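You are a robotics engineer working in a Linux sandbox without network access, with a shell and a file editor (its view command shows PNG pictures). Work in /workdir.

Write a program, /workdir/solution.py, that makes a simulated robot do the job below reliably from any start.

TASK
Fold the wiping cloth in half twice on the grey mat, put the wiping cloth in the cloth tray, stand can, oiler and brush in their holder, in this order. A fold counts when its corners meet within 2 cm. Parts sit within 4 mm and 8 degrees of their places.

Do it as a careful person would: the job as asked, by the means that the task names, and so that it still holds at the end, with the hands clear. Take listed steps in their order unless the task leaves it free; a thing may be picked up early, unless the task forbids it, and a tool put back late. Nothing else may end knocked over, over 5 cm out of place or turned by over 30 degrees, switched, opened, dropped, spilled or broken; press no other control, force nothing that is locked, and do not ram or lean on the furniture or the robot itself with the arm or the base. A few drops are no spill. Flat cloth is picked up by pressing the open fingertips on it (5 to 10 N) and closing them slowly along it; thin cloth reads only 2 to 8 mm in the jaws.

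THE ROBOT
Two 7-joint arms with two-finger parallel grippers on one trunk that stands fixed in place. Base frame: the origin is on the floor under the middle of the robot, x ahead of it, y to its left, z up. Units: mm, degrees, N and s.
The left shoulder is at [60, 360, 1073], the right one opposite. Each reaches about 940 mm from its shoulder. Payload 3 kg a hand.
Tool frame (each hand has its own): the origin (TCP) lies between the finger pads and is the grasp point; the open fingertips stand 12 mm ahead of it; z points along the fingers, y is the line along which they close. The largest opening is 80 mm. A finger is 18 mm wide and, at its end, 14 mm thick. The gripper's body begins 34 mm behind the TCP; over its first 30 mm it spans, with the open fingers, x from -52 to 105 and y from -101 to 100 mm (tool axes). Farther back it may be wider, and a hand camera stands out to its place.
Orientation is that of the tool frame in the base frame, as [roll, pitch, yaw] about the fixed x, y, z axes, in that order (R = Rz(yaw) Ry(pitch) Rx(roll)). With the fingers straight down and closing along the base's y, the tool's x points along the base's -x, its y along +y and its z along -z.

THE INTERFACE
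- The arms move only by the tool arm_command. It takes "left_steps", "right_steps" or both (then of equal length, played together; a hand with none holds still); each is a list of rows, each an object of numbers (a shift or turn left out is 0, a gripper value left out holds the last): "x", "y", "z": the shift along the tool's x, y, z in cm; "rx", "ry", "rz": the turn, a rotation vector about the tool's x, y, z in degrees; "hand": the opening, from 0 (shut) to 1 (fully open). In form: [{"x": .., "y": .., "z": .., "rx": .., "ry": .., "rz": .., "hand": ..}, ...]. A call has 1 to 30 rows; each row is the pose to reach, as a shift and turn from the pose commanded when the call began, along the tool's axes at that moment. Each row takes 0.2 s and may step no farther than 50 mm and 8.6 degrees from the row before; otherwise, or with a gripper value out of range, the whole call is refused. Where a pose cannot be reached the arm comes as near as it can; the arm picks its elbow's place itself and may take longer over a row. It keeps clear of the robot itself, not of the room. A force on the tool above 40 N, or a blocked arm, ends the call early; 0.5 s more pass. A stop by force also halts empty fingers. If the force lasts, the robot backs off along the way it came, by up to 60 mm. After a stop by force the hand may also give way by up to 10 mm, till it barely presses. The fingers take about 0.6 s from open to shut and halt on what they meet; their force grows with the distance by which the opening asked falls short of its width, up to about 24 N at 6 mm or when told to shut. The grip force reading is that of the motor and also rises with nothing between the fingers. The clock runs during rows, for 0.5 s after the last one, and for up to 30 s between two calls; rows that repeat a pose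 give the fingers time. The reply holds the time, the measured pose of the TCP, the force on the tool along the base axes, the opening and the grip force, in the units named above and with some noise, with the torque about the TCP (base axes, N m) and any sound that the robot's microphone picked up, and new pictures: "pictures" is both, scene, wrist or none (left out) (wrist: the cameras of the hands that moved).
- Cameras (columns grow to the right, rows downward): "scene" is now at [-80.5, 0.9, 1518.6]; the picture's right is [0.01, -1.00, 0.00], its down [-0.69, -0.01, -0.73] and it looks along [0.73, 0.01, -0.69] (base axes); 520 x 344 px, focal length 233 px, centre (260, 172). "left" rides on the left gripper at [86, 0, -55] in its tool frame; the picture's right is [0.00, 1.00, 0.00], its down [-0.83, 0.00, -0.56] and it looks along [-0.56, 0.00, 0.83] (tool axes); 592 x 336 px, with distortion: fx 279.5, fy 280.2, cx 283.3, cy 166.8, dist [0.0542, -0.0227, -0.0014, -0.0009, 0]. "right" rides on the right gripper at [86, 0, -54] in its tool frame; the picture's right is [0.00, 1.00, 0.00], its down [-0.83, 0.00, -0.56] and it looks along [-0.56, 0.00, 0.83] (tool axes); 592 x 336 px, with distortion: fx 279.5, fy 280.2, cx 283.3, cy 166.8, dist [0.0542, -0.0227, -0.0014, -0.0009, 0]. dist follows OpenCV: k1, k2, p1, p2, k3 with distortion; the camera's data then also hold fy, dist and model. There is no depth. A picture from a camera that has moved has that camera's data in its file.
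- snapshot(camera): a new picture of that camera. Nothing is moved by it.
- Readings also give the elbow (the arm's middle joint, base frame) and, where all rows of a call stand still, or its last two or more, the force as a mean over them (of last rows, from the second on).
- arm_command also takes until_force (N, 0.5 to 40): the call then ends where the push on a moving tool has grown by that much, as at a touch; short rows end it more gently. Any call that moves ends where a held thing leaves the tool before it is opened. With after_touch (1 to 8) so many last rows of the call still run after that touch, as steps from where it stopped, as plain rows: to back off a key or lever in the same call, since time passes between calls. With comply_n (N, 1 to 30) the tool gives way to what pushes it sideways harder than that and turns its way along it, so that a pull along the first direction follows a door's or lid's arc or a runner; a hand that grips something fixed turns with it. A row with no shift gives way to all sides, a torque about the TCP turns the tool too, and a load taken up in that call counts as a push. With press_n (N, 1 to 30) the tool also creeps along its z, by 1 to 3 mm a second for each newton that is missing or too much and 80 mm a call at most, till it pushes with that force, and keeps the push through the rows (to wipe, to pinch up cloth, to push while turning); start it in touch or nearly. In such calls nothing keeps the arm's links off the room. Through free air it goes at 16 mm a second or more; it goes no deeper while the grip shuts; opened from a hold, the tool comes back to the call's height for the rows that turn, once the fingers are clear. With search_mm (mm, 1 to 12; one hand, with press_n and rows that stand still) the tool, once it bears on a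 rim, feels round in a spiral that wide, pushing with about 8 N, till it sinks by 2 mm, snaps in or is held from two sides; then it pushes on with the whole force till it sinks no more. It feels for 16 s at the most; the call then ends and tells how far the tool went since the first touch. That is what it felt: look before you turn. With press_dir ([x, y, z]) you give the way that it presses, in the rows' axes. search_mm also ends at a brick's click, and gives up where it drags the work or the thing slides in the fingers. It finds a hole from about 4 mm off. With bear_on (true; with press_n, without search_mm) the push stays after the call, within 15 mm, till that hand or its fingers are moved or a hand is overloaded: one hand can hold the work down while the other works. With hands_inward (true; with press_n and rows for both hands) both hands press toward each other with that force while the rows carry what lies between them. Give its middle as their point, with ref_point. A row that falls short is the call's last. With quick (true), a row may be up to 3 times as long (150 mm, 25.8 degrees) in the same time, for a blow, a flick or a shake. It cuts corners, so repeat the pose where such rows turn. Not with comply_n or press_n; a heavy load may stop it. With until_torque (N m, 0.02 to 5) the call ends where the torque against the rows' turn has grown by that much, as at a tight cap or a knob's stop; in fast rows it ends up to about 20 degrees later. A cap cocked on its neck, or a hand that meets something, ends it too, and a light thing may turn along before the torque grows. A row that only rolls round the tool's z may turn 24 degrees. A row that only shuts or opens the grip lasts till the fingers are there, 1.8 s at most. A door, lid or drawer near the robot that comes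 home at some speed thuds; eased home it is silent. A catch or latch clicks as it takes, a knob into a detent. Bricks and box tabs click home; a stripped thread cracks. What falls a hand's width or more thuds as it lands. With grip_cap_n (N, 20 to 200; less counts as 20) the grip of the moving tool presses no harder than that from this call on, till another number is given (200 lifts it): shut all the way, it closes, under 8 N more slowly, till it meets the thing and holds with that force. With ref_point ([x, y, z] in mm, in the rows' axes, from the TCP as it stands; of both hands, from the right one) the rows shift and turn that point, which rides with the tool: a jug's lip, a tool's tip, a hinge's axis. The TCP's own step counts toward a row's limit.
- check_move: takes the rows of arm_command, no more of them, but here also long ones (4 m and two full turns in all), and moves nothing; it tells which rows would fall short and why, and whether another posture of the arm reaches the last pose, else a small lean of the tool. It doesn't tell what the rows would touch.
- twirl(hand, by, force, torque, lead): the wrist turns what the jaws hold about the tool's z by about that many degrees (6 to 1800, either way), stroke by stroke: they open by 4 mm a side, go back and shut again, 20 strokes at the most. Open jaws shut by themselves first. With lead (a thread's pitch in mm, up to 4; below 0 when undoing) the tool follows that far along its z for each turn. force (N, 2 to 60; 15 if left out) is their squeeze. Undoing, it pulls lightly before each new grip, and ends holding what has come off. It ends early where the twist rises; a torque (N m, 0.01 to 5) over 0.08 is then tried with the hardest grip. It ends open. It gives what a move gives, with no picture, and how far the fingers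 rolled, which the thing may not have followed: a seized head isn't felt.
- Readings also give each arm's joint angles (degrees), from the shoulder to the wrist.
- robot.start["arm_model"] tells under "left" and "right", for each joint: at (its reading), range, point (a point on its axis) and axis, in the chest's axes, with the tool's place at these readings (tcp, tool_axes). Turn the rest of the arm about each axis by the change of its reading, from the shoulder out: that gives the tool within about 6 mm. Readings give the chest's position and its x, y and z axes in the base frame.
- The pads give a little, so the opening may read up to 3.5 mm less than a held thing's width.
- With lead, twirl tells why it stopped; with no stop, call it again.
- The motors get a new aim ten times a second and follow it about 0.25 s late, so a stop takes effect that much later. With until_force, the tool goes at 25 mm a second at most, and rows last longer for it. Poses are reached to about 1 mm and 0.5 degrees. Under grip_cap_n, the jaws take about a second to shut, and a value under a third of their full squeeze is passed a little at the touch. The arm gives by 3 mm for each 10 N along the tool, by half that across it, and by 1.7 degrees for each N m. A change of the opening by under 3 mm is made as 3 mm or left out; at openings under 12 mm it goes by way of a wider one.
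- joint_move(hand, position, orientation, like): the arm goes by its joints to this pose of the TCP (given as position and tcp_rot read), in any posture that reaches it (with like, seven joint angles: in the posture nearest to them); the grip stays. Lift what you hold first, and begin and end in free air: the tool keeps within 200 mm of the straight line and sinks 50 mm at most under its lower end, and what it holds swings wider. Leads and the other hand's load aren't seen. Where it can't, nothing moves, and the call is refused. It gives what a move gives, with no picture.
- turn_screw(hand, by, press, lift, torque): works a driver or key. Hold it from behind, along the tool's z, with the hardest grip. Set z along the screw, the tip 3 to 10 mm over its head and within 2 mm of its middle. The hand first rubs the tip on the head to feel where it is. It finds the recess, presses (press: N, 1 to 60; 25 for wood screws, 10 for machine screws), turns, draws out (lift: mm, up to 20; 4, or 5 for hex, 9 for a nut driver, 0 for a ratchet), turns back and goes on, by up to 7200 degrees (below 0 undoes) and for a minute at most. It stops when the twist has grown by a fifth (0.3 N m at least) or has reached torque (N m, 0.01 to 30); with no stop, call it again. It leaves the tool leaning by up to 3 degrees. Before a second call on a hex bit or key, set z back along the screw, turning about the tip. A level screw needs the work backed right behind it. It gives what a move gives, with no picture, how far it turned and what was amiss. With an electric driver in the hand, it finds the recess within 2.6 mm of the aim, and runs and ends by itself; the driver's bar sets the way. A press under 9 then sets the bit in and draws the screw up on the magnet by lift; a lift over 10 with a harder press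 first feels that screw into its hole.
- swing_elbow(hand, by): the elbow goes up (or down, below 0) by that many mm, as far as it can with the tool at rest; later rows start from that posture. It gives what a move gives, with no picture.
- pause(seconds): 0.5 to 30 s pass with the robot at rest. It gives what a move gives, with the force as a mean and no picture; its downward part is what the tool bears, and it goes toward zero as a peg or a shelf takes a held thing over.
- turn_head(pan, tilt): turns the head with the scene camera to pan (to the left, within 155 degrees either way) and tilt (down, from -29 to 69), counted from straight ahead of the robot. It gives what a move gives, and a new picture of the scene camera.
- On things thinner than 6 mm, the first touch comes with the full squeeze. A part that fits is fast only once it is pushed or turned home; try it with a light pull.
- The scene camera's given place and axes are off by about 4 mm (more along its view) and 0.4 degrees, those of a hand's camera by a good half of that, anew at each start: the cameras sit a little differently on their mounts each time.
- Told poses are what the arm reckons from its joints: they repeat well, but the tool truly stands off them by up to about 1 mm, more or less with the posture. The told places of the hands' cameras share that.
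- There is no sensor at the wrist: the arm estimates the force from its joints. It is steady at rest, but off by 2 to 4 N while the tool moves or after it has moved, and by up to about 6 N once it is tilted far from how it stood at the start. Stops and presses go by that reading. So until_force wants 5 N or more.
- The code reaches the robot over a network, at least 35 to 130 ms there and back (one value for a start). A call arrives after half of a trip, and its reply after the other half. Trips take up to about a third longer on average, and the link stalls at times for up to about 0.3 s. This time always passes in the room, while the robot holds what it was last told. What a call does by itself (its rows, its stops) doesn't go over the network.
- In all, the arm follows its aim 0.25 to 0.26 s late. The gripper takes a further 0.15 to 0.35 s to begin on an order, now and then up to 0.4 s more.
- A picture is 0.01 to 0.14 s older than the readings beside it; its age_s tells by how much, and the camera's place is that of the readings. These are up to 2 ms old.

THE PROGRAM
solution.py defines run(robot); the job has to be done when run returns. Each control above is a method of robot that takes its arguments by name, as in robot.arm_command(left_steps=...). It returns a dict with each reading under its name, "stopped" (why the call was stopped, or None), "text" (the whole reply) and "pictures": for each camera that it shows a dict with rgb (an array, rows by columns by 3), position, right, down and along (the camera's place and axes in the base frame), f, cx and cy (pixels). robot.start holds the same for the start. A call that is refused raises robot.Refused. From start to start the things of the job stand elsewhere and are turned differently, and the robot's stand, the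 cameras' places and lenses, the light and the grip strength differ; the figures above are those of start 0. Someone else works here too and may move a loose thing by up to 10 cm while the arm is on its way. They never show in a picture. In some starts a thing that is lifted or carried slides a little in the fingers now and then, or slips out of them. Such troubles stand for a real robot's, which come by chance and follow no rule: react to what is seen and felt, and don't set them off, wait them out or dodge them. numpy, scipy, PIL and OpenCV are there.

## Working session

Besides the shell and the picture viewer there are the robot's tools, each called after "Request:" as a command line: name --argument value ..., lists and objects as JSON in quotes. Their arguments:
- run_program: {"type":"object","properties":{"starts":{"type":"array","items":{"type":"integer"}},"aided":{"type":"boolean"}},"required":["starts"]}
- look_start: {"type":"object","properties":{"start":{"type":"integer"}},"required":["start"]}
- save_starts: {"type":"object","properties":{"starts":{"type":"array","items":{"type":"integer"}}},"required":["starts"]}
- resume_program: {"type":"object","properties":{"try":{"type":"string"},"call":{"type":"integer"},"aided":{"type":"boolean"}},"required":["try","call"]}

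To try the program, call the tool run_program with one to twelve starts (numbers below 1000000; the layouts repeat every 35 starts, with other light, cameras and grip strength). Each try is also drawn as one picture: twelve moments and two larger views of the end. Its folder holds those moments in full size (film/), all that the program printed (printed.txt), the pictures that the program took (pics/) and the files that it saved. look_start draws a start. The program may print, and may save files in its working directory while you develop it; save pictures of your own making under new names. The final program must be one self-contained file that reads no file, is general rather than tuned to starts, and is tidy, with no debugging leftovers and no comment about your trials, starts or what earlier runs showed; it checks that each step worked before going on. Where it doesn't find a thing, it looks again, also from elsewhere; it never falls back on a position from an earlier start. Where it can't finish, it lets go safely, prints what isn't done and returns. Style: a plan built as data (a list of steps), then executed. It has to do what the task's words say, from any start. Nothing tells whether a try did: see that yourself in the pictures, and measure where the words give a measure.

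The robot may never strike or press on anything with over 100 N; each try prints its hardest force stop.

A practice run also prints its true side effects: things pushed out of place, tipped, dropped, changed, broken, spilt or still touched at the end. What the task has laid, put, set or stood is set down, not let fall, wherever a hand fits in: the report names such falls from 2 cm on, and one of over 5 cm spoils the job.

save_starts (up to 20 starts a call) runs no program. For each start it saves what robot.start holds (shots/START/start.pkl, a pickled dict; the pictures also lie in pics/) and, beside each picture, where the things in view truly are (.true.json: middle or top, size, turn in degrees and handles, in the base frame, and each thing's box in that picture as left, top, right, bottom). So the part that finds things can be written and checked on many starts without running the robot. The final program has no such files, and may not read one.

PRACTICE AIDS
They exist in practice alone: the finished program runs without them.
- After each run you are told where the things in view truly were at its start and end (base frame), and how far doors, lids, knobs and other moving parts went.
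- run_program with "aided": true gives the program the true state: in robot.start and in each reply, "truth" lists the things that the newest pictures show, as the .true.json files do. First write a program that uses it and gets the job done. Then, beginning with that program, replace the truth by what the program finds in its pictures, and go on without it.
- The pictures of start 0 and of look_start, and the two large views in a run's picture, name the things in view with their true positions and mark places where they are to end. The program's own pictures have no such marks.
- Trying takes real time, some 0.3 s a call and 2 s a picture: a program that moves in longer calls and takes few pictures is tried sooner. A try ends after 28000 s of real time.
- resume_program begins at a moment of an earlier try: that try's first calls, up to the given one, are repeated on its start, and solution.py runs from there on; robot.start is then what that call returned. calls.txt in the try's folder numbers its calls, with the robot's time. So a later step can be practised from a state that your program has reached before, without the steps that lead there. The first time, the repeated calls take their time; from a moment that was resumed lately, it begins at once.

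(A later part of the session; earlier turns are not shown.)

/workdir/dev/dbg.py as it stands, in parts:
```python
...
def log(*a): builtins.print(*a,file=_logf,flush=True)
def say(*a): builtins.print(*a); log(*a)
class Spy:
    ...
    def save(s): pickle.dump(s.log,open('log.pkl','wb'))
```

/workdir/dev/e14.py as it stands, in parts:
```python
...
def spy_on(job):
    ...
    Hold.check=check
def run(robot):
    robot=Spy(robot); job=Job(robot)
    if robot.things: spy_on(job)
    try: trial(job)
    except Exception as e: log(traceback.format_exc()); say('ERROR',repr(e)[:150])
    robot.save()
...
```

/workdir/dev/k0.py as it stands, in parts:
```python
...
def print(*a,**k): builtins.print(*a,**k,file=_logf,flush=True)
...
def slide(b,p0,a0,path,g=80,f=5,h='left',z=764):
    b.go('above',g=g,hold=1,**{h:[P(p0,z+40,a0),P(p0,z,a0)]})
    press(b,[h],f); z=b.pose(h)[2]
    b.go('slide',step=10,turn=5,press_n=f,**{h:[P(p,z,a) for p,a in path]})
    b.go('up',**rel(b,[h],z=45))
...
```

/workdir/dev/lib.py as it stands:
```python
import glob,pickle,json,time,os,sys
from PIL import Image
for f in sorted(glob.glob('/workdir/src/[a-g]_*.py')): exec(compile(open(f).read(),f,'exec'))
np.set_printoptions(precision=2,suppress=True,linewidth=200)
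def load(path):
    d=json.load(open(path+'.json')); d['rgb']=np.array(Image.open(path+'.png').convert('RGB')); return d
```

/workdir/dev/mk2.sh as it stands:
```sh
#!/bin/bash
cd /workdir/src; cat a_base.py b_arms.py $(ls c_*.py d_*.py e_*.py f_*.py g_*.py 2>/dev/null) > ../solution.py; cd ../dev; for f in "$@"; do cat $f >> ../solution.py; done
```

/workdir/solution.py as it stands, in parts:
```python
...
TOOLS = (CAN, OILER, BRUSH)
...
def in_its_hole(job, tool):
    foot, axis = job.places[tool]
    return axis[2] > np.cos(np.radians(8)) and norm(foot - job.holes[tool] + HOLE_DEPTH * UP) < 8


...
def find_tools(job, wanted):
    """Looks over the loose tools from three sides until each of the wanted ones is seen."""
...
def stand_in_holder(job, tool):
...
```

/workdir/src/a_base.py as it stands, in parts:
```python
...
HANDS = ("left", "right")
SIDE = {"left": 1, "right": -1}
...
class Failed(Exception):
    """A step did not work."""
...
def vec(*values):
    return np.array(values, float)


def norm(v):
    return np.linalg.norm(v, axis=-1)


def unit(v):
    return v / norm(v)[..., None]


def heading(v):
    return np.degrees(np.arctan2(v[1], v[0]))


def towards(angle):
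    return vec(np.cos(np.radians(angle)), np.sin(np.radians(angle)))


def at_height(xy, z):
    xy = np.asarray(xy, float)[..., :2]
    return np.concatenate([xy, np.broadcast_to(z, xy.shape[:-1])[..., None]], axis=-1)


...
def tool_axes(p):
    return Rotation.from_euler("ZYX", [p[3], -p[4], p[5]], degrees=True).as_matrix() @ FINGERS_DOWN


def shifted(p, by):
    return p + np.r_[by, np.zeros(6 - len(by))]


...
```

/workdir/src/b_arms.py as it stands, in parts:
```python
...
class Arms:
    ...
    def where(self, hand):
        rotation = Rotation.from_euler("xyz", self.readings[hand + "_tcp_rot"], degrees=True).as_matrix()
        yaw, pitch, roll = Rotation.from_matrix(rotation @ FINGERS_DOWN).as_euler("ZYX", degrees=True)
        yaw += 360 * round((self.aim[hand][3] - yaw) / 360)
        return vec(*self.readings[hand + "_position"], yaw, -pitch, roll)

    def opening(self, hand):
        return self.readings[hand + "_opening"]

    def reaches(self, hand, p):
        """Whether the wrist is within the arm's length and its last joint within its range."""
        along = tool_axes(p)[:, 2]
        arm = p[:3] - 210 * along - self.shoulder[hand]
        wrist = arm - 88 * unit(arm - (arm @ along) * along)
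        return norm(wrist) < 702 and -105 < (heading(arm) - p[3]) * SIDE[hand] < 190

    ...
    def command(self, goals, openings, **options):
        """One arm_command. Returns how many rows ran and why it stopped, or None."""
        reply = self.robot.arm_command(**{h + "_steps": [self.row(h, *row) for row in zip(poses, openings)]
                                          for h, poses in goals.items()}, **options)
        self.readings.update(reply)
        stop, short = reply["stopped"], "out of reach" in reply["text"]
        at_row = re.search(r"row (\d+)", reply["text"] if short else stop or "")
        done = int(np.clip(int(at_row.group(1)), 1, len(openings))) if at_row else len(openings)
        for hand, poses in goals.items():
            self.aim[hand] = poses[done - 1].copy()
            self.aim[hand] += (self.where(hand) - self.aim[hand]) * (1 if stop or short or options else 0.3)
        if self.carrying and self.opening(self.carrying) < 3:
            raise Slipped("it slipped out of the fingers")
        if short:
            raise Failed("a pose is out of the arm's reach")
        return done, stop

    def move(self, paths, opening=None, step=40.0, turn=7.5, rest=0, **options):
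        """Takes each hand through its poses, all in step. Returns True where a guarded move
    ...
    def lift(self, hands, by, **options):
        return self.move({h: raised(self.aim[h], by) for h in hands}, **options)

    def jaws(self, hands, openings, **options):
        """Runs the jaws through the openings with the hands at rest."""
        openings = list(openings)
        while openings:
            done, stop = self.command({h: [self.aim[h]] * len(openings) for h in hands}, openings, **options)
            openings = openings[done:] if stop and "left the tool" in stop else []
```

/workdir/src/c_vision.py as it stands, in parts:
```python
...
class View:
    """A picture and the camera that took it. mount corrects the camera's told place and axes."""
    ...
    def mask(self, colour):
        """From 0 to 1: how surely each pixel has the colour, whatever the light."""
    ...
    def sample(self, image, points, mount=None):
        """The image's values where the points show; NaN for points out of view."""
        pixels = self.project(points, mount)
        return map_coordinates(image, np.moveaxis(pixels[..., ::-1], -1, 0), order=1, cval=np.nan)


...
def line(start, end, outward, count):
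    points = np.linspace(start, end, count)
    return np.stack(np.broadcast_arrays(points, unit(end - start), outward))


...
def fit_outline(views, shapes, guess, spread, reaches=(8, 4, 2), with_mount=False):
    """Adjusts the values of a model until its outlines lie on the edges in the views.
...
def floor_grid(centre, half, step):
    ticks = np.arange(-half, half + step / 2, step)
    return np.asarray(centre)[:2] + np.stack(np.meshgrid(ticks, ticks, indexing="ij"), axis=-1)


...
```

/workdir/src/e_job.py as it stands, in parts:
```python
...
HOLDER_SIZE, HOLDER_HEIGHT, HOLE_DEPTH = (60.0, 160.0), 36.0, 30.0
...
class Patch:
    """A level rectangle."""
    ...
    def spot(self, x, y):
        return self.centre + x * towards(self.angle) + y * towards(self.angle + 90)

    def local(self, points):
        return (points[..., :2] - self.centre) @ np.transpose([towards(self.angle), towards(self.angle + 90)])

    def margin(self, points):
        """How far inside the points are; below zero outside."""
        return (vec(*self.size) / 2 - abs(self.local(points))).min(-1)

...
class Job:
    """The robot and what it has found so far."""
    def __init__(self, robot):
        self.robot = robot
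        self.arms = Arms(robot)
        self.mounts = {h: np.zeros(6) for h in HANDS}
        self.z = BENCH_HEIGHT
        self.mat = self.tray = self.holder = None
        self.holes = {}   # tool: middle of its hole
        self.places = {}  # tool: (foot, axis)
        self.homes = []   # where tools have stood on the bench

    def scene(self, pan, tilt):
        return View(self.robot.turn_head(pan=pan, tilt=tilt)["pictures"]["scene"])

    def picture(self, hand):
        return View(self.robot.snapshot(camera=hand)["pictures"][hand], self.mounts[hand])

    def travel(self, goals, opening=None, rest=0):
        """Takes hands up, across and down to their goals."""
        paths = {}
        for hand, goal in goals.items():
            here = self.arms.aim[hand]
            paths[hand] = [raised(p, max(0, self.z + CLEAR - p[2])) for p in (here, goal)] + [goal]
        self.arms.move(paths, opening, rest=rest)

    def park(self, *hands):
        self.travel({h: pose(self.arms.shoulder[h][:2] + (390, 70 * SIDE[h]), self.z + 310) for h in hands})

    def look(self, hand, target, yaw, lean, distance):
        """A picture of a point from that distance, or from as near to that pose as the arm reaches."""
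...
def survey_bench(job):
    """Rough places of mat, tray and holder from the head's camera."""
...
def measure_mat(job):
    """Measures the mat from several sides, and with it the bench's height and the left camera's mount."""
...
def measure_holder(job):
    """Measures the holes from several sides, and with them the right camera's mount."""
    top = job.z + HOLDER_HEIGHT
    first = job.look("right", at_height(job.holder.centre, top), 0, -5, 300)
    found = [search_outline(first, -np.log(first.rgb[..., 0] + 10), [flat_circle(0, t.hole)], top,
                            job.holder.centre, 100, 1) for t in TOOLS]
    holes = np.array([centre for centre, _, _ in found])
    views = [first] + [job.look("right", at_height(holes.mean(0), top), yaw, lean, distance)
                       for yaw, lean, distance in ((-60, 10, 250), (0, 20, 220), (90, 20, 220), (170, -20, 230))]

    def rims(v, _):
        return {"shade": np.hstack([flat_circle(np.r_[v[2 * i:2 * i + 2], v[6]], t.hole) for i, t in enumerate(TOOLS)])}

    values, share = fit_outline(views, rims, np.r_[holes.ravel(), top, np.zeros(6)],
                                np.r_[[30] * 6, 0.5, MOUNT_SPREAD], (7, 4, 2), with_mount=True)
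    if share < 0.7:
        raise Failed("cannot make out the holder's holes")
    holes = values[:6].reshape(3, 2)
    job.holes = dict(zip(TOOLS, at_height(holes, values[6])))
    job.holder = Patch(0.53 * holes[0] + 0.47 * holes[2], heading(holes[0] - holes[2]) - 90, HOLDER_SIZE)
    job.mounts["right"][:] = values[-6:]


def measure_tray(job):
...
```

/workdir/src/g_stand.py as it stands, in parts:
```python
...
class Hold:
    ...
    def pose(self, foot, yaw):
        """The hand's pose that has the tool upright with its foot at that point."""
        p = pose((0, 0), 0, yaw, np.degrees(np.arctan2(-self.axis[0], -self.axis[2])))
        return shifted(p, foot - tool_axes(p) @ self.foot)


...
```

```bash
cd /workdir/src; python - <<'E'
s=open('b_arms.py').read()
s=s.replace('''            self.aim[hand] = poses[done - 1].copy()
            self.aim[hand] += (self.where(hand) - self.aim[hand]) * (1 if stop or short or options else 0.3)
''','''            self.aim[hand] = poses[done - 1].copy()
            miss = self.where(hand) - self.aim[hand]
            self.aim[hand] += miss * (1 if stop or short or options or norm(miss[:3]) > 2 else 0.3)
''')
s=s.replace('''    def reaches(self''','''    def grip_force(self, hand):
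        return self.readings[hand + "_grasp_force"]

    def reaches(self''')
open('b_arms.py','w').write(s)
s=open('e_job.py').read()
s=s.replace("self.mat = self.tray = self.holder = None","self.mat = self.tray = self.holder = self.cloth = None")
s=s.replace('''    def scene(self, pan''','''    def on_mat(self, ahead, left):
        """A point counted from the mat's near right corner."""
        return self.mat.spot(ahead - self.mat.size[0] / 2, left - self.mat.size[1] / 2)

    def scene(self, pan''')
open('e_job.py','w').write(s)
E
cat > f_cloth.py <<'E'

# ---------------------------------------------------------------- steps: the cloth

class Cloth(Patch):
    """The cloth's outline from above. Its corners run near left, near right, far right, far left."""

    def __init__(self, corners):
        near_left, near_right, far_right, far_left = self.corners = corners
        ahead = (far_left + far_right - near_left - near_right) / 2
        across = (near_left + far_left - near_right - far_right) / 2
        super().__init__(corners.mean(0), heading(ahead + (across[1], -across[0])), vec(norm(ahead), norm(across)))


@dataclass(frozen=True)
class Slide:
    """How the left fingertips slide the cloth over the mat."""
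    hold: float     # they press this far ahead of its middle
    way: tuple      # (ahead, left, turn) of its middle; the first two from the mat's near right corner
    opening: float


@dataclass(frozen=True)
class Fold:
    """How both hands pinch up the line that is to be the fold, and where they lay it."""
    inset: float     # from the cloth's side edges
    lean: float      # outward, to keep the hands apart
    force: float
    openings: tuple  # at the touch, after gathering, when holding
    ease: float      # how far the hands ease off before the jaws shut
    end: tuple       # (ahead, left) from the mat's near right corner


def fit_corners(views, corners, z):
    """Lays the corners on the cloth's edges next to them. Returns them and the share of edge seen."""
    ways = [at_height(unit(np.roll(corners, k, axis=0) - corners), 0) for k in (1, -1)]

    def edges(v, _):
        return {"blue": np.hstack([line(c + 8 * along, c + 45 * along, -inward, 10) for a, b in (ways, ways[::-1])
                                   for c, along, inward in zip(at_height(v.reshape(4, 2), z), a, b)])}

    values, share = fit_outline(views, edges, corners.ravel(), np.full(8, 20.0), (8, 4, 3))
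    return values.reshape(4, 2), share


def see_cloth(job, view, centre, z):
    """The cloth in a view, if any, and whether all of it shows."""
    grid = floor_grid(centre, 380, 1)
    plan = view.sample(view.mask("blue"), at_height(grid, z))
    on_bench = np.maximum(job.mat.margin(grid), job.tray.margin(grid)) > -50
    contours, _ = cv2.findContours(((plan > 0.5) & on_bench).astype(np.uint8), cv2.RETR_EXTERNAL, cv2.CHAIN_APPROX_NONE)
    contour = max(contours, key=cv2.contourArea, default=None)
    if contour is None or cv2.contourArea(contour) < 4000:
        return None, False
    border = contour[:, 0, 1], contour[:, 0, 0]
    whole = not cv2.dilate(np.isnan(plan).astype(np.uint8), np.ones((13, 13)))[border].any()
    points = grid[border]
    angle = (cv2.minAreaRect(points.astype(np.float32))[2] - job.mat.angle + 45) % 90 - 45 + job.mat.angle
    corners = np.array([points[(points @ towards(angle + a)).argmax()] for a in (135, -135, -45, 45)])
    return Cloth(fit_corners([view], corners, z)[0] if whole else corners), whole


def find_cloth(job, centre, hand="left", height=3):
    """Looks for the cloth round a point, then farther round, until all of it is in view."""
    for yaw, distance in ((0, 500), (0, 560), (-60 * SIDE[hand], 600), (30 * SIDE[hand], 650)):
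        view = job.look(hand, at_height(centre, job.z), job.mat.angle + yaw, -15, distance)
        cloth, whole = see_cloth(job, view, centre, job.z + height)
        if whole:
            job.cloth = cloth
            return cloth
        centre = cloth.centre if cloth else job.mat.centre
    raise Failed("cannot find the cloth")


def press(job, hands, force):
    for hand in hands:
        if not job.arms.lift([hand], -28, step=4, until_force=5):
            raise Failed("the fingertips do not feel the mat")
    job.arms.jaws(hands, [None] * 4, press_n=force)


def gather(job, hands, force, openings, ease=0):
    """Pinches up the cloth under the fingertips. True where every hand holds some."""
    arms, (wide, gathered, shut) = job.arms, openings
    press(job, hands, force)
    arms.jaws(hands, np.linspace(wide, gathered, int((wide - gathered) / 3.3) + 1)[1:], press_n=force)
    if ease:
        arms.move({h: shifted(arms.aim[h], -ease * tool_axes(arms.aim[h])[:, 2]) for h in hands})
    arms.jaws(hands, [*np.linspace(gathered, shut, int((gathered - shut) / 4) + 1)[1:], shut])
    return all(arms.grip_force(h) > 2.5 for h in hands)


def slide_cloth(job, slide):
    arms, way = job.arms, slide.way
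    goal = job.on_mat(*way[-1][:2])
    cloth = job.cloth or find_cloth(job, job.mat.centre)
    for _ in range(4):
        job.travel({"left": pose(cloth.spot(slide.hold, 0), job.z + 28, cloth.angle)}, slide.opening, rest=1)
        press(job, ["left"], 5)
        path = [pose(job.on_mat(ahead, left) + slide.hold * towards(job.mat.angle + turn), arms.aim["left"][2],
                     job.mat.angle + turn) for ahead, left, turn in way]
        arms.move({"left": path}, step=10, turn=5, press_n=5)
        arms.lift(["left"], 45)
        before, cloth = cloth, find_cloth(job, goal)
        if norm(cloth.centre - goal) < 20 and abs(cloth.angle - job.mat.angle) < 8:
            return
        if norm(cloth.centre - before.centre) > 10:
            way = [(*way[-1][:2], 0)]
    raise Failed("the cloth does not follow the fingertips")


def fold_grips(job, fold, out, height):
    """The hands' poses over the middles of the cloth's side edges."""
    middles = dict(zip(HANDS, (job.cloth.corners[:2] + job.cloth.corners[:1:-1]) / 2))
    across = unit(middles["left"] - middles["right"])
    inset = fold.inset - out
    return {h: pose(middles[h] - SIDE[h] * inset * across, job.z + height, heading(across) - 90 - 90 * SIDE[h], fold.lean)
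            for h in HANDS}


def pinch_fold(job, fold):
    """Pinches up the cloth at both ends of its middle line. False where it has moved or a hand misses it."""
    job.travel(fold_grips(job, fold, 30, 115), fold.openings[0], rest=2)
    corners, share = fit_corners([job.picture(h) for h in HANDS], job.cloth.corners, job.z + 3)
    if share < 0.5 or norm(corners - job.cloth.corners).max() > 10:
        return False
    job.cloth = Cloth(corners)
    over, down = fold_grips(job, fold, 0, 50), fold_grips(job, fold, 0, 24)
    job.arms.move({h: [over[h], down[h]] for h in HANDS}, rest=1)
    return gather(job, HANDS, fold.force, fold.openings, fold.ease)


def let_go(job, hands):
    job.arms.jaws(hands, [30] * 3)
    job.arms.move({h: shifted(job.arms.aim[h], np.r_[5 * towards(job.mat.angle), 60]) for h in hands}, step=15)


def fold_cloth(job, fold):
    """Lifts the cloth by its middle line, so that the halves hang together, and draws it back over
    the bench's edge onto the mat."""
    arms = job.arms
    for _ in range(4):
        if pinch_fold(job, fold):
            break
        let_go(job, HANDS)
        job.park("right")
        find_cloth(job, job.cloth.centre)
    else:
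        raise Failed("cannot pinch up the cloth")
    half = job.cloth.size * (0.5, 1)
    span = norm((arms.aim["left"] - arms.aim["right"])[:2]) + 0.5
    ahead, left = fold.end

    def both(*points):
        return {h: [pose(job.on_mat(x, left + SIDE[h] * span / 2), job.z + height, job.mat.angle - 90 * SIDE[h], fold.lean)
                    for x, height in points] for h in HANDS}

    arms.lift(HANDS, 70, step=15)
    here = job.mat.local(job.cloth.centre)[0] + job.mat.size[0] / 2
    arms.move(both((here, half[0] + 36), (-43, half[0] + 36), (-43, half[0] / 2)), step=20, rest=2)
    arms.move(both((22, 50), (ahead - 50, 34), (ahead, 25 + fold.ease / 2)), step=12)
    let_go(job, HANDS)
    job.park("right")
    cloth = find_cloth(job, job.on_mat(ahead - half[0] / 2 + 15, left), height=5)
    if abs(cloth.size - half).max() > 20:
        raise Failed("the corners do not meet")


def put_in_tray(job):
    """Takes the folded cloth by its fold, which faces the tray, and draws it over the rim."""
    arms = job.arms
    for _ in range(4):
        job.park("left")
        measure_tray(job)
        cloth = find_cloth(job, job.cloth.centre, "right", 6)
        grip = pose(cloth.spot(0, 14 - cloth.size[1] / 2), job.z + 28, cloth.angle)
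        job.travel({"right": grip}, 44, rest=1)
        if gather(job, ["right"], 6, (44, 14, 3)):
            break
        let_go(job, ["right"])
    else:
        raise Failed("cannot pinch up the folded cloth")
    tray = job.tray
    path = [pose(grip[:2] + (5, -5), job.z + 50, cloth.angle), pose(grip[:2] + (25, -25), job.z + 65, cloth.angle)]
    path += [pose(tray.spot(x, y), job.z + height, tray.angle, lean, roll)
             for x, y, height, lean, roll in ((-26, 75, 65, 0, 0), (-6, 20, 52, 3, -5), (-3, -40, 32, 4, -15))]
    arms.move({"right": path}, step=10)
    arms.jaws(["right"], [25] * 3)
    arms.move({"right": [shifted(path[-1], (0, -5, 10)), shifted(path[-1], (0, 15, 78))]}, step=10)
    cloth = find_cloth(job, tray.centre, "right", 12)
    if tray.margin(cloth.corners).min() < 0:
        raise Failed("the cloth is not wholly in the tray")
E
cat > ../dev/e15.py <<'E'
def true_corners(robot): return np.array(robot.things['wiping cloth']['own_corners'],float)
def spread3(c): return round(max(norm(p-q) for p in c for q in c))
def cloth_spy(job):
    G=globals(); robot=job.robot
    def wrap(name,after):
        f=G[name]
        def g(*a,**k):
            r=f(*a,**k); after(r,*a); return r
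        G[name]=g
    wrap('find_cloth',lambda r,*a:log('CLOTH',r.corners.ravel(),r.size,round(r.angle,1),'TRUE',true_corners(robot).ravel().astype(int),robot.things['wiping cloth']['top_z']))
    def corners(r,views,c,z):
        if len(views)==2: log('HOVER',r[0].ravel(),round(r[1],2),'moved',(r[0]-c).ravel(),'TRUE',true_corners(robot).ravel().astype(int))
    wrap('fit_corners',corners)
    wrap('gather',lambda r,j,hands,*a:(log if r else say)('GATHER',r,[(job.arms.opening(h),job.arms.grip_force(h)) for h in hands]))
def cloth_steps(job):
    robot=job.robot; out=[]
    try:
        slide_cloth(job,Slide(-97,((154,175,0),),80))
        fold_cloth(job,Fold(14,0,7,(40,11,2.5),0,(167,175)))
        c=true_corners(robot); out+=['f1',round(max(norm(c[0]-c[3]),norm(c[1]-c[2]))),job.cloth.size.round()]
        slide_cloth(job,Slide(0,((142,175,15),(153,165,75),(153,135,90)),80))
        fold_cloth(job,Fold(18,9,10,(80,28,3),7,(154,115)))
        out+=['f2',spread3(true_corners(robot)),job.cloth.size.round()]
        slide_cloth(job,Slide(0,((142,115,-30),(177,100,-90)),60))
        out+=['turn',spread3(true_corners(robot))]
        put_in_tray(job)
        out+=['tray',spread3(true_corners(robot)),job.cloth.size.round(),int(robot.things['wiping cloth']['top_z'])]
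    finally: say(*out)
def trial(job):
    cloth_spy(job)
    survey_bench(job); measure_mat(job); job.park('left'); measure_holder(job); job.park('right')
    cloth_steps(job)
E
cd ../dev; cat mock.py; ./mk2.sh dbg.py e15.py; python - <<'E'
from lib import *
class J: pass
job=J(); job.mat=Patch(vec(760,200),0,(404,430)); job.tray=Patch(vec(818,-135),0,(220,220))
for k in (0,2,4):
  L=pickle.load(open(f'../runs/015_start{k}/log.pkl','rb'))
  for r in L[1:]:
    T=[t for t in r.get('truth') or [] if t['name']=='wiping cloth']
    for h,p in r['pictures'].items():
        v=View(p,np.zeros(6)); v.rgb=p['rgb'].astype(np.float32)[:250]
        t=time.time(); c,w=see_cloth(job,v,vec(720,100),743)
        if c and w: print(k,h,c.corners.ravel().round(1),c.size,round(c.angle,1),np.array(T[0]['own_corners'])[:,:2].ravel().astype(int),round(time.time()-t,2))
E
```

```text
"""kinematic stand-in for the robot: catches refused calls, reach limits and Python errors before a real try"""
import sys,pickle,runpy,json,os,numpy as np
from scipy.spatial.transform import Rotation as Rot
class Refused(Exception): pass
def fk(m,q):
    R=np.eye(3); t=np.zeros(3); ax=[]; pt=[]
    for a,p,d in zip(m['axis'],m['point'],q-np.array(m['at'])):
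        a=np.array(a); p=np.array(p); ax.append(R@a); pt.append(R@p+t)
        Q=Rot.from_rotvec(a*d,degrees=True).as_matrix(); t=t+R@(p-Q@p); R=R@Q
    return R@np.array(m['tcp'])+t,R@np.array(m['tool_axes']).T,np.array(ax),np.array(pt)
def ik(m,q,p,R):
    lo,hi=np.array(m['range']).T; p=p-[0,0,1073]
    for _ in range(40):
        t,Q,ax,pt=fk(m,q); e=np.r_[(p-t)/300,Rot.from_matrix(R@Q.T).as_rotvec()]
        if np.abs(e).max()<5e-4: break
        J=np.vstack([np.cross(ax,t-pt).T/300,ax.T]); w=np.where((q<lo+.1)|(q>hi-.1),.05,1.); J=J*w
        q=np.clip(q+np.degrees(w*(J.T@np.linalg.solve(J@J.T+2e-3*np.eye(6),e))),lo,hi)
    return q,np.linalg.norm(e[:3])*300,np.degrees(np.linalg.norm(e[3:]))
class Mock:
    Refused=Refused
    def __init__(s,k):
        s.start=pickle.load(open(f'/workdir/shots/{k}/start.pkl','rb')); s.start['truth']=json.load(open(f'/workdir/shots/{k}/pics/000_scene.true.json'))['things']; s.s=dict(s.start)
        s.q={h:np.array(s.start['arm_model'][h]['at']) for h in('left','right')}; s.n=0
    def arm_command(s,**kw):
        assert kw.get('pictures','none') in ('both','scene','wrist','none'),kw
        s.n+=1
        for h in ('left','right'):
            rows=kw.get(h+'_steps')
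            if rows is None: continue
            assert 1<=len(rows)<=30; json.dumps(rows)
            p=np.array(s.s[h+'_position']); R=Rot.from_euler('xyz',s.s[h+'_tcp_rot'],degrees=True); d0=np.zeros(3); w0=Rot.identity(); bad=None
            if 'until_force' in kw: rows=rows[:3]
            for r in rows:
                d=np.array([r.get(a,0) for a in 'xyz'])*10; w=Rot.from_rotvec([r.get('r'+a,0) for a in 'xyz'],degrees=True)
                assert np.linalg.norm(d-d0)<=50 and np.degrees((w0.inv()*w).magnitude())<=8.6,r
                d0,w0=d,w
                s.q[h],e,a=ik(s.start['arm_model'][h],s.q[h],p+R.apply(d),(R*w).as_matrix())
                if e>1 or a>.5 or s.q[h][3]<28: bad=(p+R.apply(d)).round(),round(e),round(a),s.q[h].round()
                if 'hand' in r: assert 0<=r['hand']<=1; s.s[h+'_opening']=max(4.5,r['hand']*80)
            if bad and '-q' not in sys.argv: print('  REACH',s.n,h,*bad)
            s.s[h+'_position']=list(p+R.apply(d0)); s.s[h+'_tcp_rot']=list((R*w0).as_euler('xyz',degrees=True))
        return dict(s.s)
    def __getattr__(s,n): return lambda **kw: dict(s.s)
if __name__=='__main__':
    os.makedirs('/tmp/mock',exist_ok=True); os.chdir('/tmp/mock')
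    runpy.run_path('/workdir/solution.py')['run'](Mock(int(sys.argv[1])))
0 left [591.8 305.7 590.8  10.2 740.8  11.9 739.6 302.4] [148.88 292.98] -0.1 [593 308 594   9 598  10 595 309] 0.46
0 right [ 743.4  -49.5  741.7 -205.4  899.8 -200.6  900.5  -61.8] [157.67 147.38] -0.9 [740 -58 746 -49 747 -51 747 -46] 0.98
2 left [590.4 303.7 589.4   3.1 740.6   4.7 743.1 301. ] [151.92 298.5 ] -0.3 [593 309 593   9 596  11 597 310] 0.46
2 right [ 741.3  -43.4  733.9 -198.5  906.8 -197.8  890.7  -56.3] [161.27 148.36] -0.3 [742 -54 746 -49 748 -46 746 -45] 0.63
4 left [593.2 308.  591.6  11.  739.6  12.9 741.8 303.2] [148.34 293.62] -0.4 [594 309 593  10 595  12 597 311] 0.47
4 right [ 754.7  -45.8  742.3 -192.   883.3 -217.8  903.6  -69.7] [147.07 148.  ] -8.0 [752 -53 760 -48 761 -47 754 -52] 0.57
```

Request:
run_program --starts '[0,1,2,3,4,5,6,7]' --aided true

```text
start 0: the program crashed; ended at 0 s after 0 calls; force stops 0; side effects: none; picture: runs/021_start0/film.png
truly, at the start (base frame, mm): wiping cloth middle [765.0, 195.0, 742.0], its own corners [[604.0, 327.0, 741.0], [633.0, 33.0, 741.0], [926.0, 79.0, 741.0], [899.0, 343.0, 741.0]], 95% lying open; grey mat top [760.0, 200.0, 740.0], turned -90.0 degrees; cloth tray top [818.0, -135.0, 744.0], turned -90.0 degrees; cleaner can middle [654.0, -308.0, 802.0], turned -65.0 degrees; oiler middle [858.0, -324.0, 792.0], turned -79.0 degrees; dusting brush middle [785.0, -331.0, 799.0], turned -78.0 degrees
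truly, at the end (base frame, mm): wiping cloth middle [765.0, 195.0, 742.0], its own corners [[604.0, 327.0, 741.0], [633.0, 33.0, 741.0], [926.0, 79.0, 741.0], [899.0, 343.0, 741.0]], 95% lying open; grey mat top [760.0, 200.0, 740.0], turned -90.0 degrees; cloth tray top [818.0, -135.0, 744.0], turned -90.0 degrees; cleaner can middle [654.0, -308.0, 802.0], turned -65.0 degrees; oiler middle [858.0, -324.0, 792.0], turned -79.0 degrees; dusting brush middle [785.0, -331.0, 799.0], turned -78.0 degrees
Traceback (most recent call last):
KeyError: 'run'

start 1: the program crashed; ended at 0 s after 0 calls; force stops 0; side effects: none; picture: runs/021_start1/film.png
truly, at the start (base frame, mm): wiping cloth middle [765.0, 195.0, 742.0], its own corners [[604.0, 327.0, 741.0], [633.0, 33.0, 741.0], [926.0, 79.0, 741.0], [899.0, 343.0, 741.0]], 95% lying open; grey mat top [760.0, 200.0, 740.0], turned -90.0 degrees; cloth tray top [818.0, -135.0, 744.0], turned -90.0 degrees; cleaner can middle [628.0, -323.0, 802.0], turned -94.0 degrees; oiler middle [731.0, -333.0, 792.0], turned -125.0 degrees; dusting brush middle [849.0, -315.0, 799.0], turned -89.0 degrees; cloth tray middle [818.0, -135.0, 755.0], turned -90.0 degrees
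truly, at the end (base frame, mm): wiping cloth middle [765.0, 195.0, 742.0], its own corners [[604.0, 327.0, 741.0], [633.0, 33.0, 741.0], [926.0, 79.0, 741.0], [899.0, 343.0, 741.0]], 95% lying open; grey mat top [760.0, 200.0, 740.0], turned -90.0 degrees; cloth tray top [818.0, -135.0, 744.0], turned -90.0 degrees; cleaner can middle [628.0, -323.0, 802.0], turned -94.0 degrees; oiler middle [731.0, -333.0, 792.0], turned -125.0 degrees; dusting brush middle [849.0, -315.0, 799.0], turned -89.0 degrees; cloth tray middle [818.0, -135.0, 755.0], turned -90.0 degrees
Traceback (most recent call last):
KeyError: 'run'

start 2: the program crashed; ended at 0 s after 0 calls; force stops 0; side effects: none; picture: runs/021_start2/film.png
truly, at the start (base frame, mm): wiping cloth middle [765.0, 195.0, 742.0], its own corners [[604.0, 327.0, 741.0], [633.0, 33.0, 741.0], [926.0, 79.0, 741.0], [899.0, 343.0, 741.0]], 95% lying open; grey mat top [760.0, 200.0, 740.0], turned -90.0 degrees; cloth tray top [818.0, -135.0, 744.0], turned -90.0 degrees; cleaner can middle [600.0, -264.0, 802.0], turned -120.0 degrees; oiler middle [651.0, -328.0, 792.0], turned -87.0 degrees; dusting brush middle [716.0, -311.0, 799.0], turned -97.0 degrees; cloth tray middle [818.0, -135.0, 755.0], turned -90.0 degrees
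truly, at the end (base frame, mm): wiping cloth middle [765.0, 195.0, 742.0], its own corners [[604.0, 327.0, 741.0], [633.0, 33.0, 741.0], [926.0, 79.0, 741.0], [899.0, 343.0, 741.0]], 95% lying open; grey mat top [760.0, 200.0, 740.0], turned -90.0 degrees; cloth tray top [818.0, -135.0, 744.0], turned -90.0 degrees; cleaner can middle [600.0, -264.0, 802.0], turned -120.0 degrees; oiler middle [651.0, -328.0, 792.0], turned -87.0 degrees; dusting brush middle [716.0, -311.0, 799.0], turned -97.0 degrees; cloth tray middle [818.0, -135.0, 755.0], turned -90.0 degrees
Traceback (most recent call last):
KeyError: 'run'

start 3: the program crashed; ended at 0 s after 0 calls; force stops 0; side effects: none; picture: runs/021_start3/film.png
truly, at the start (base frame, mm): wiping cloth middle [765.0, 195.0, 742.0], its own corners [[604.0, 327.0, 741.0], [633.0, 33.0, 741.0], [926.0, 79.0, 741.0], [899.0, 343.0, 741.0]], 95% lying open; grey mat top [760.0, 200.0, 740.0], turned -90.0 degrees; cloth tray top [818.0, -135.0, 744.0], turned -90.0 degrees; cleaner can middle [596.0, -336.0, 802.0], turned -70.0 degrees; oiler middle [828.0, -326.0, 792.0], turned -91.0 degrees; dusting brush middle [704.0, -327.0, 799.0], turned -98.0 degrees; cloth tray middle [818.0, -135.0, 755.0], turned -90.0 degrees
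truly, at the end (base frame, mm): wiping cloth middle [765.0, 195.0, 742.0], its own corners [[604.0, 327.0, 741.0], [633.0, 33.0, 741.0], [926.0, 79.0, 741.0], [899.0, 343.0, 741.0]], 95% lying open; grey mat top [760.0, 200.0, 740.0], turned -90.0 degrees; cloth tray top [818.0, -135.0, 744.0], turned -90.0 degrees; cleaner can middle [596.0, -336.0, 802.0], turned -70.0 degrees; oiler middle [828.0, -326.0, 792.0], turned -91.0 degrees; dusting brush middle [704.0, -327.0, 799.0], turned -98.0 degrees; cloth tray middle [818.0, -135.0, 755.0], turned -90.0 degrees
Traceback (most recent call last):
KeyError: 'run'

start 4: the program crashed; ended at 0 s after 0 calls; force stops 0; side effects: none; picture: runs/021_start4/film.png
truly, at the start (base frame, mm): wiping cloth middle [765.0, 195.0, 742.0], its own corners [[604.0, 327.0, 741.0], [633.0, 33.0, 741.0], [926.0, 79.0, 741.0], [899.0, 343.0, 741.0]], 95% lying open; grey mat top [760.0, 200.0, 740.0], turned -90.0 degrees; cloth tray top [818.0, -135.0, 744.0], turned -90.0 degrees; cleaner can middle [586.0, -308.0, 802.0], turned -89.0 degrees; oiler middle [734.0, -287.0, 792.0], turned -116.0 degrees; dusting brush middle [706.0, -337.0, 799.0], turned -56.0 degrees; cloth tray middle [818.0, -135.0, 755.0], turned -90.0 degrees
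truly, at the end (base frame, mm): wiping cloth middle [765.0, 195.0, 742.0], its own corners [[604.0, 327.0, 741.0], [633.0, 33.0, 741.0], [926.0, 79.0, 741.0], [899.0, 343.0, 741.0]], 95% lying open; grey mat top [760.0, 200.0, 740.0], turned -90.0 degrees; cloth tray top [818.0, -135.0, 744.0], turned -90.0 degrees; cleaner can middle [586.0, -308.0, 802.0], turned -89.0 degrees; oiler middle [734.0, -287.0, 792.0], turned -116.0 degrees; dusting brush middle [706.0, -337.0, 799.0], turned -56.0 degrees; cloth tray middle [818.0, -135.0, 755.0], turned -90.0 degrees
Traceback (most recent call last):
KeyError: 'run'

start 5: the program crashed; ended at 0 s after 0 calls; force stops 0; side effects: none; picture: runs/021_start5/film.png
truly, at the start (base frame, mm): wiping cloth middle [765.0, 195.0, 742.0], its own corners [[604.0, 327.0, 741.0], [633.0, 33.0, 741.0], [926.0, 79.0, 741.0], [899.0, 343.0, 741.0]], 95% lying open; grey mat top [760.0, 200.0, 740.0], turned -90.0 degrees; cloth tray top [818.0, -135.0, 744.0], turned -90.0 degrees; cleaner can middle [646.0, -328.0, 802.0], turned -85.0 degrees; oiler middle [732.0, -332.0, 792.0], turned -68.0 degrees; dusting brush middle [739.0, -285.0, 799.0], turned -76.0 degrees
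truly, at the end (base frame, mm): wiping cloth middle [765.0, 195.0, 742.0], its own corners [[604.0, 327.0, 741.0], [633.0, 33.0, 741.0], [926.0, 79.0, 741.0], [899.0, 343.0, 741.0]], 95% lying open; grey mat top [760.0, 200.0, 740.0], turned -90.0 degrees; cloth tray top [818.0, -135.0, 744.0], turned -90.0 degrees; cleaner can middle [646.0, -328.0, 802.0], turned -85.0 degrees; oiler middle [732.0, -332.0, 792.0], turned -68.0 degrees; dusting brush middle [739.0, -285.0, 799.0], turned -76.0 degrees
Traceback (most recent call last):
KeyError: 'run'

start 6: the program crashed; ended at 0 s after 0 calls; force stops 0; side effects: none; picture: runs/021_start6/film.png
truly, at the start (base frame, mm): wiping cloth middle [765.0, 195.0, 742.0], its own corners [[604.0, 327.0, 741.0], [633.0, 33.0, 741.0], [926.0, 79.0, 741.0], [899.0, 343.0, 741.0]], 95% lying open; grey mat top [760.0, 200.0, 740.0], turned -90.0 degrees; cloth tray top [818.0, -135.0, 744.0], turned -90.0 degrees; cleaner can middle [593.0, -320.0, 802.0], turned -77.0 degrees; oiler middle [790.0, -349.0, 792.0], turned -107.0 degrees; dusting brush middle [780.0, -280.0, 799.0], turned -112.0 degrees; cloth tray middle [818.0, -135.0, 755.0], turned -90.0 degrees
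truly, at the end (base frame, mm): wiping cloth middle [765.0, 195.0, 742.0], its own corners [[604.0, 327.0, 741.0], [633.0, 33.0, 741.0], [926.0, 79.0, 741.0], [899.0, 343.0, 741.0]], 95% lying open; grey mat top [760.0, 200.0, 740.0], turned -90.0 degrees; cloth tray top [818.0, -135.0, 744.0], turned -90.0 degrees; cleaner can middle [593.0, -320.0, 802.0], turned -77.0 degrees; oiler middle [790.0, -349.0, 792.0], turned -107.0 degrees; dusting brush middle [780.0, -280.0, 799.0], turned -112.0 degrees; cloth tray middle [818.0, -135.0, 755.0], turned -90.0 degrees
Traceback (most recent call last):
KeyError: 'run'

start 7: the program crashed; ended at 0 s after 0 calls; force stops 0; side effects: none; picture: runs/021_start7/film.png
truly, at the start (base frame, mm): wiping cloth middle [765.0, 195.0, 742.0], its own corners [[604.0, 327.0, 741.0], [633.0, 33.0, 741.0], [926.0, 79.0, 741.0], [899.0, 343.0, 741.0]], 95% lying open; grey mat top [760.0, 200.0, 740.0], turned -90.0 degrees; cloth tray top [818.0, -135.0, 744.0], turned -90.0 degrees; cleaner can middle [611.0, -287.0, 802.0], turned -114.0 degrees; oiler middle [692.0, -314.0, 792.0], turned -59.0 degrees; dusting brush middle [764.0, -346.0, 799.0], turned -54.0 degrees
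truly, at the end (base frame, mm): wiping cloth middle [765.0, 195.0, 742.0], its own corners [[604.0, 327.0, 741.0], [633.0, 33.0, 741.0], [926.0, 79.0, 741.0], [899.0, 343.0, 741.0]], 95% lying open; grey mat top [760.0, 200.0, 740.0], turned -90.0 degrees; cloth tray top [818.0, -135.0, 744.0], turned -90.0 degrees; cleaner can middle [611.0, -287.0, 802.0], turned -114.0 degrees; oiler middle [692.0, -314.0, 792.0], turned -59.0 degrees; dusting brush middle [764.0, -346.0, 799.0], turned -54.0 degrees
Traceback (most recent call last):
KeyError: 'run'
```

```bash
cd /workdir/src; cat > h_plan.py <<'E'

# ---------------------------------------------------------------- the plan

def check_all(job):
    """A last look at the cloth and the tools."""
    check_tray(job)
    find_tools(job, TOOLS)
    for tool in TOOLS:
        if tool not in job.places or not in_its_hole(job, tool):
            stand_in_holder(job, tool)


def withdraw(job):
    """Sets down whatever the hands still hold and takes them away."""
    arms = job.arms
    arms.carrying = None
    holding = [h for h in HANDS if arms.grip_force(h) > 2.5 and arms.opening(h) > 1.5]
    if holding:
        arms.lift(holding, job.z + 18 - min(arms.aim[h][2] for h in holding), step=4, until_force=5)
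        arms.jaws(holding, [max(map(arms.opening, holding)) + 18] * 4)
    job.park(*HANDS)


PLAN = [
    ("survey the bench", survey_bench),
    ("measure the mat", measure_mat),
    ("measure the holder", measure_holder),
    ("square the cloth to the mat", slide_cloth, Slide(hold=-97, way=((154, 175, 0),), opening=80)),
    ("fold the cloth in half", fold_cloth,
     Fold(inset=14, lean=0, force=7, openings=(40, 11, 2.5), ease=0, end=(167, 175))),
    ("turn the cloth for the second fold", slide_cloth,
     Slide(hold=0, way=((142, 175, 15), (153, 165, 75), (153, 135, 90)), opening=80)),
    ("fold the cloth in half again", fold_cloth,
     Fold(inset=18, lean=9, force=10, openings=(80, 28, 3), ease=7, end=(154, 115))),
    ("turn the fold toward the tray", slide_cloth, Slide(hold=0, way=((142, 115, -30), (177, 100, -90)), opening=60)),
    ("put the cloth in the tray", put_in_tray),
    *[(f"stand the {tool.name} in the holder", stand_in_holder, tool) for tool in TOOLS],
    ("check the result", check_all),
]


def run(robot):
    job = Job(robot)
    for number, (name, step, *details) in enumerate(PLAN):
        try:
            step(job, *details)
        except (Failed, robot.Refused) as trouble:
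            print(f"Could not {name}: {trouble}.")
            print("Not done: " + "; ".join(rest[0] for rest in PLAN[number:]) + ".")
            break
    else:
        print("The cloth is folded and in its tray; can, oiler and brush stand in the holder.")
    try:
        withdraw(job)
    except (Failed, robot.Refused) as trouble:
        print(f"Could not take the hands away: {trouble}.")
E
python - <<'E'
s=open('f_cloth.py').read()
s=s.replace('''    cloth = find_cloth(job, tray.centre, "right", 12)
    if tray.margin(cloth.corners).min() < 0:
''','''    check_tray(job)


def check_tray(job):
    if job.tray.margin(find_cloth(job, job.tray.centre, "right", 12).corners).min() < 0:
''')
s=s.replace('''    cloth = job.cloth or find_cloth(job, job.mat.centre)
''','''    job.park("right")
    cloth = job.cloth or find_cloth(job, job.mat.centre)
''')
open('f_cloth.py','w').write(s)
s=open('e_job.py').read()
s=s.replace('''    top = job.z + HOLDER_HEIGHT
    first =''','''    top = job.z + HOLDER_HEIGHT
    job.park("left")
    first =''')
s=s.replace('''        self.travel({h: pose(self.arms.shoulder[h][:2] + (390, 70 * SIDE[h]), self.z + 310) for h in hands})
''','''        goals = {h: pose(self.arms.shoulder[h][:2] + (390, 70 * SIDE[h]), self.z + 310) for h in hands}
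        if any(norm(goal - self.arms.aim[h]) > 5 for h, goal in goals.items()):
            self.travel(goals)
''')
open('e_job.py','w').write(s)
E
cd ../dev; cat > mk2.sh <<'E'
#!/bin/bash
cd /workdir/src; cat [a-h]_*.py > ../solution.py; cd ../dev; for f in "$@"; do cat $f >> ../solution.py; done
mkdir -p /tmp/pf; cd /tmp/pf; python -m pyflakes /workdir/solution.py 2>&1 | grep -v "No module"; python -c "
import runpy; g=runpy.run_path('/workdir/solution.py'); print('ok',g['run'].__name__)"
E
python - <<'E'
d=open('dbg.py').read(); e=open('e14.py').read()
print('NAMES' in d, 'def run' in d)
i=e.index('def run(robot)')
d+=e[:i]
d+='''
def true_corners(robot): return np.array(robot.things['wiping cloth']['own_corners'],float)
def spread3(c): return round(max(norm(p-q) for p in c for q in c))
def cloth_spy(job):
    G=globals(); robot=job.robot
    def wrap(name,after):
        f=G[name]
        def g(*a,**k):
            r=f(*a,**k); after(r,*a); return r
        G[name]=g
    def tc(): return true_corners(robot).ravel().astype(int) if robot.things else ''
    wrap('find_cloth',lambda r,*a:log('CLOTH',r.corners.ravel(),r.size,round(r.angle,1),'TRUE',tc()))
    def corners(r,views,c,z):
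        if len(views)==2: log('HOVER',r[0].ravel(),round(r[1],2),'moved',(r[0]-c).ravel(),'TRUE',tc())
    wrap('fit_corners',corners)
    wrap('gather',lambda r,j,hands,*a:(log if r else say)('GATHER',r,[(job.arms.opening(h),job.arms.grip_force(h)) for h in hands]))
UPTO=99
def setup(job): pass
def run(robot):
    robot=Spy(robot); job=Job(robot); out=[]
    if robot.things: spy_on(job)
    cloth_spy(job); setup(job)
    try:
        for name,step,*details in PLAN[:UPTO]:
            log('STEP',name); step(job,*details)
            if robot.things and step in (fold_cloth,slide_cloth,put_in_tray) and name[:2]!='sq':
                c=true_corners(robot); s=spread3(c)
                out+=[name[:4],s if s<200 else round(max(norm(c[0]-c[3]),norm(c[1]-c[2])))]+([*job.cloth.size.round().astype(int)] if step is not slide_cloth else [])
        withdraw(job)
    except Exception as e: log(traceback.format_exc()); say('ERROR',name,repr(e)[:150])
    say(*out); robot.save()
'''
open('dbg.py','w').write(d)
open('e15.py','w').write('UPTO=9\n')
E
./mk2.sh dbg.py e15.py
```

```text
False False
ok run
```

Request:
run_program --starts '[0,1,2,3]' --aided true

```text
start 0: the program ran to its end; ended at 233 s after 99 calls; force stops 0; side effects: none; picture: runs/022_start0/film.png
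truly, at the start (base frame, mm): wiping cloth middle [765.0, 195.0, 742.0], its own corners [[604.0, 327.0, 741.0], [633.0, 33.0, 741.0], [926.0, 79.0, 741.0], [899.0, 343.0, 741.0]], 95% lying open; grey mat top [760.0, 200.0, 740.0], turned -90.0 degrees; cloth tray top [818.0, -135.0, 744.0], turned -90.0 degrees; cleaner can middle [654.0, -308.0, 802.0], turned -65.0 degrees; oiler middle [858.0, -324.0, 792.0], turned -79.0 degrees; dusting brush middle [785.0, -331.0, 799.0], turned -78.0 degrees
truly, at the end (base frame, mm): wiping cloth middle [812.0, -124.0, 749.0], its own corners [[746.0, -50.0, 750.0], [746.0, -48.0, 745.0], [746.0, -51.0, 747.0], [748.0, -50.0, 749.0]], 24% lying open; grey mat top [760.0, 200.0, 740.0], turned -90.0 degrees; cloth tray top [818.0, -135.0, 744.0], turned -90.0 degrees; cleaner can middle [654.0, -308.0, 802.0], turned -65.0 degrees; oiler middle [858.0, -324.0, 792.0], turned -79.0 degrees; dusting brush middle [785.0, -331.0, 799.0], turned -78.0 degrees
fold 5 149 294 turn 6 fold 17 147 148 turn 18 put  5 142 139

start 1: the program ran to its end; ended at 244 s after 99 calls; force stops 0; side effects: none; picture: runs/022_start1/film.png
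truly, at the start (base frame, mm): wiping cloth middle [765.0, 195.0, 742.0], its own corners [[604.0, 327.0, 741.0], [633.0, 33.0, 741.0], [926.0, 79.0, 741.0], [899.0, 343.0, 741.0]], 95% lying open; grey mat top [760.0, 200.0, 740.0], turned -90.0 degrees; cloth tray top [818.0, -135.0, 744.0], turned -90.0 degrees; cleaner can middle [628.0, -323.0, 802.0], turned -94.0 degrees; oiler middle [731.0, -333.0, 792.0], turned -125.0 degrees; dusting brush middle [849.0, -315.0, 799.0], turned -89.0 degrees; cloth tray middle [818.0, -135.0, 755.0], turned -90.0 degrees
truly, at the end (base frame, mm): wiping cloth middle [808.0, -132.0, 749.0], its own corners [[721.0, -77.0, 748.0], [744.0, -59.0, 745.0], [746.0, -59.0, 747.0], [741.0, -57.0, 749.0]], 26% lying open; grey mat top [760.0, 200.0, 740.0], turned -90.0 degrees; cloth tray top [818.0, -135.0, 744.0], turned -90.0 degrees; cleaner can middle [628.0, -323.0, 802.0], turned -94.0 degrees; oiler middle [731.0, -333.0, 792.0], turned -125.0 degrees; dusting brush middle [849.0, -315.0, 799.0], turned -89.0 degrees
fold 4 148 293 turn 4 fold 12 148 149 turn 12 put  31 153 135

start 2: the program ran to its end; ended at 267 s after 114 calls; force stops 0; side effects: none; picture: runs/022_start2/film.png
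truly, at the start (base frame, mm): wiping cloth middle [765.0, 195.0, 742.0], its own corners [[604.0, 327.0, 741.0], [633.0, 33.0, 741.0], [926.0, 79.0, 741.0], [899.0, 343.0, 741.0]], 95% lying open; grey mat top [760.0, 200.0, 740.0], turned -90.0 degrees; cloth tray top [818.0, -135.0, 744.0], turned -90.0 degrees; cleaner can middle [600.0, -264.0, 802.0], turned -120.0 degrees; oiler middle [651.0, -328.0, 792.0], turned -87.0 degrees; dusting brush middle [716.0, -311.0, 799.0], turned -97.0 degrees; cloth tray middle [818.0, -135.0, 755.0], turned -90.0 degrees
truly, at the end (base frame, mm): wiping cloth middle [809.0, -138.0, 750.0], its own corners [[738.0, -74.0, 750.0], [737.0, -65.0, 746.0], [741.0, -61.0, 747.0], [743.0, -71.0, 748.0]], 25% lying open; grey mat top [760.0, 200.0, 740.0], turned -90.0 degrees; cloth tray top [818.0, -135.0, 744.0], turned -90.0 degrees; cleaner can middle [600.0, -264.0, 802.0], turned -120.0 degrees; oiler middle [651.0, -328.0, 792.0], turned -87.0 degrees; dusting brush middle [716.0, -311.0, 799.0], turned -97.0 degrees
GATHER False [(2.4, 31.8), (3.2, 2.1)]
fold 3 148 295 turn 3 fold 16 146 149 turn 16 put  14 149 141

start 3: the program ran to its end; ended at 310 s after 128 calls; force stops 0; side effects: none; picture: runs/022_start3/film.png
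truly, at the start (base frame, mm): wiping cloth middle [765.0, 195.0, 742.0], its own corners [[604.0, 327.0, 741.0], [633.0, 33.0, 741.0], [926.0, 79.0, 741.0], [899.0, 343.0, 741.0]], 95% lying open; grey mat top [760.0, 200.0, 740.0], turned -90.0 degrees; cloth tray top [818.0, -135.0, 744.0], turned -90.0 degrees; cleaner can middle [596.0, -336.0, 802.0], turned -70.0 degrees; oiler middle [828.0, -326.0, 792.0], turned -91.0 degrees; dusting brush middle [704.0, -327.0, 799.0], turned -98.0 degrees; cloth tray middle [818.0, -135.0, 755.0], turned -90.0 degrees
truly, at the end (base frame, mm): wiping cloth middle [809.0, -117.0, 748.0], its own corners [[733.0, -60.0, 750.0], [733.0, -49.0, 745.0], [739.0, -45.0, 747.0], [739.0, -42.0, 748.0]], 25% lying open; grey mat top [760.0, 200.0, 740.0], turned -90.0 degrees; cloth tray top [818.0, -135.0, 744.0], turned -90.0 degrees; cleaner can middle [596.0, -336.0, 802.0], turned -70.0 degrees; oiler middle [828.0, -326.0, 792.0], turned -91.0 degrees; dusting brush middle [704.0, -327.0, 799.0], turned -98.0 degrees
GATHER False [(3.4, 0.4), (2.5, 21.9)]
GATHER False [(3.4, 0.4), (3.0, 3.3)]
fold 6 150 297 turn 7 fold 17 151 149 turn 18 put  19 145 147
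```

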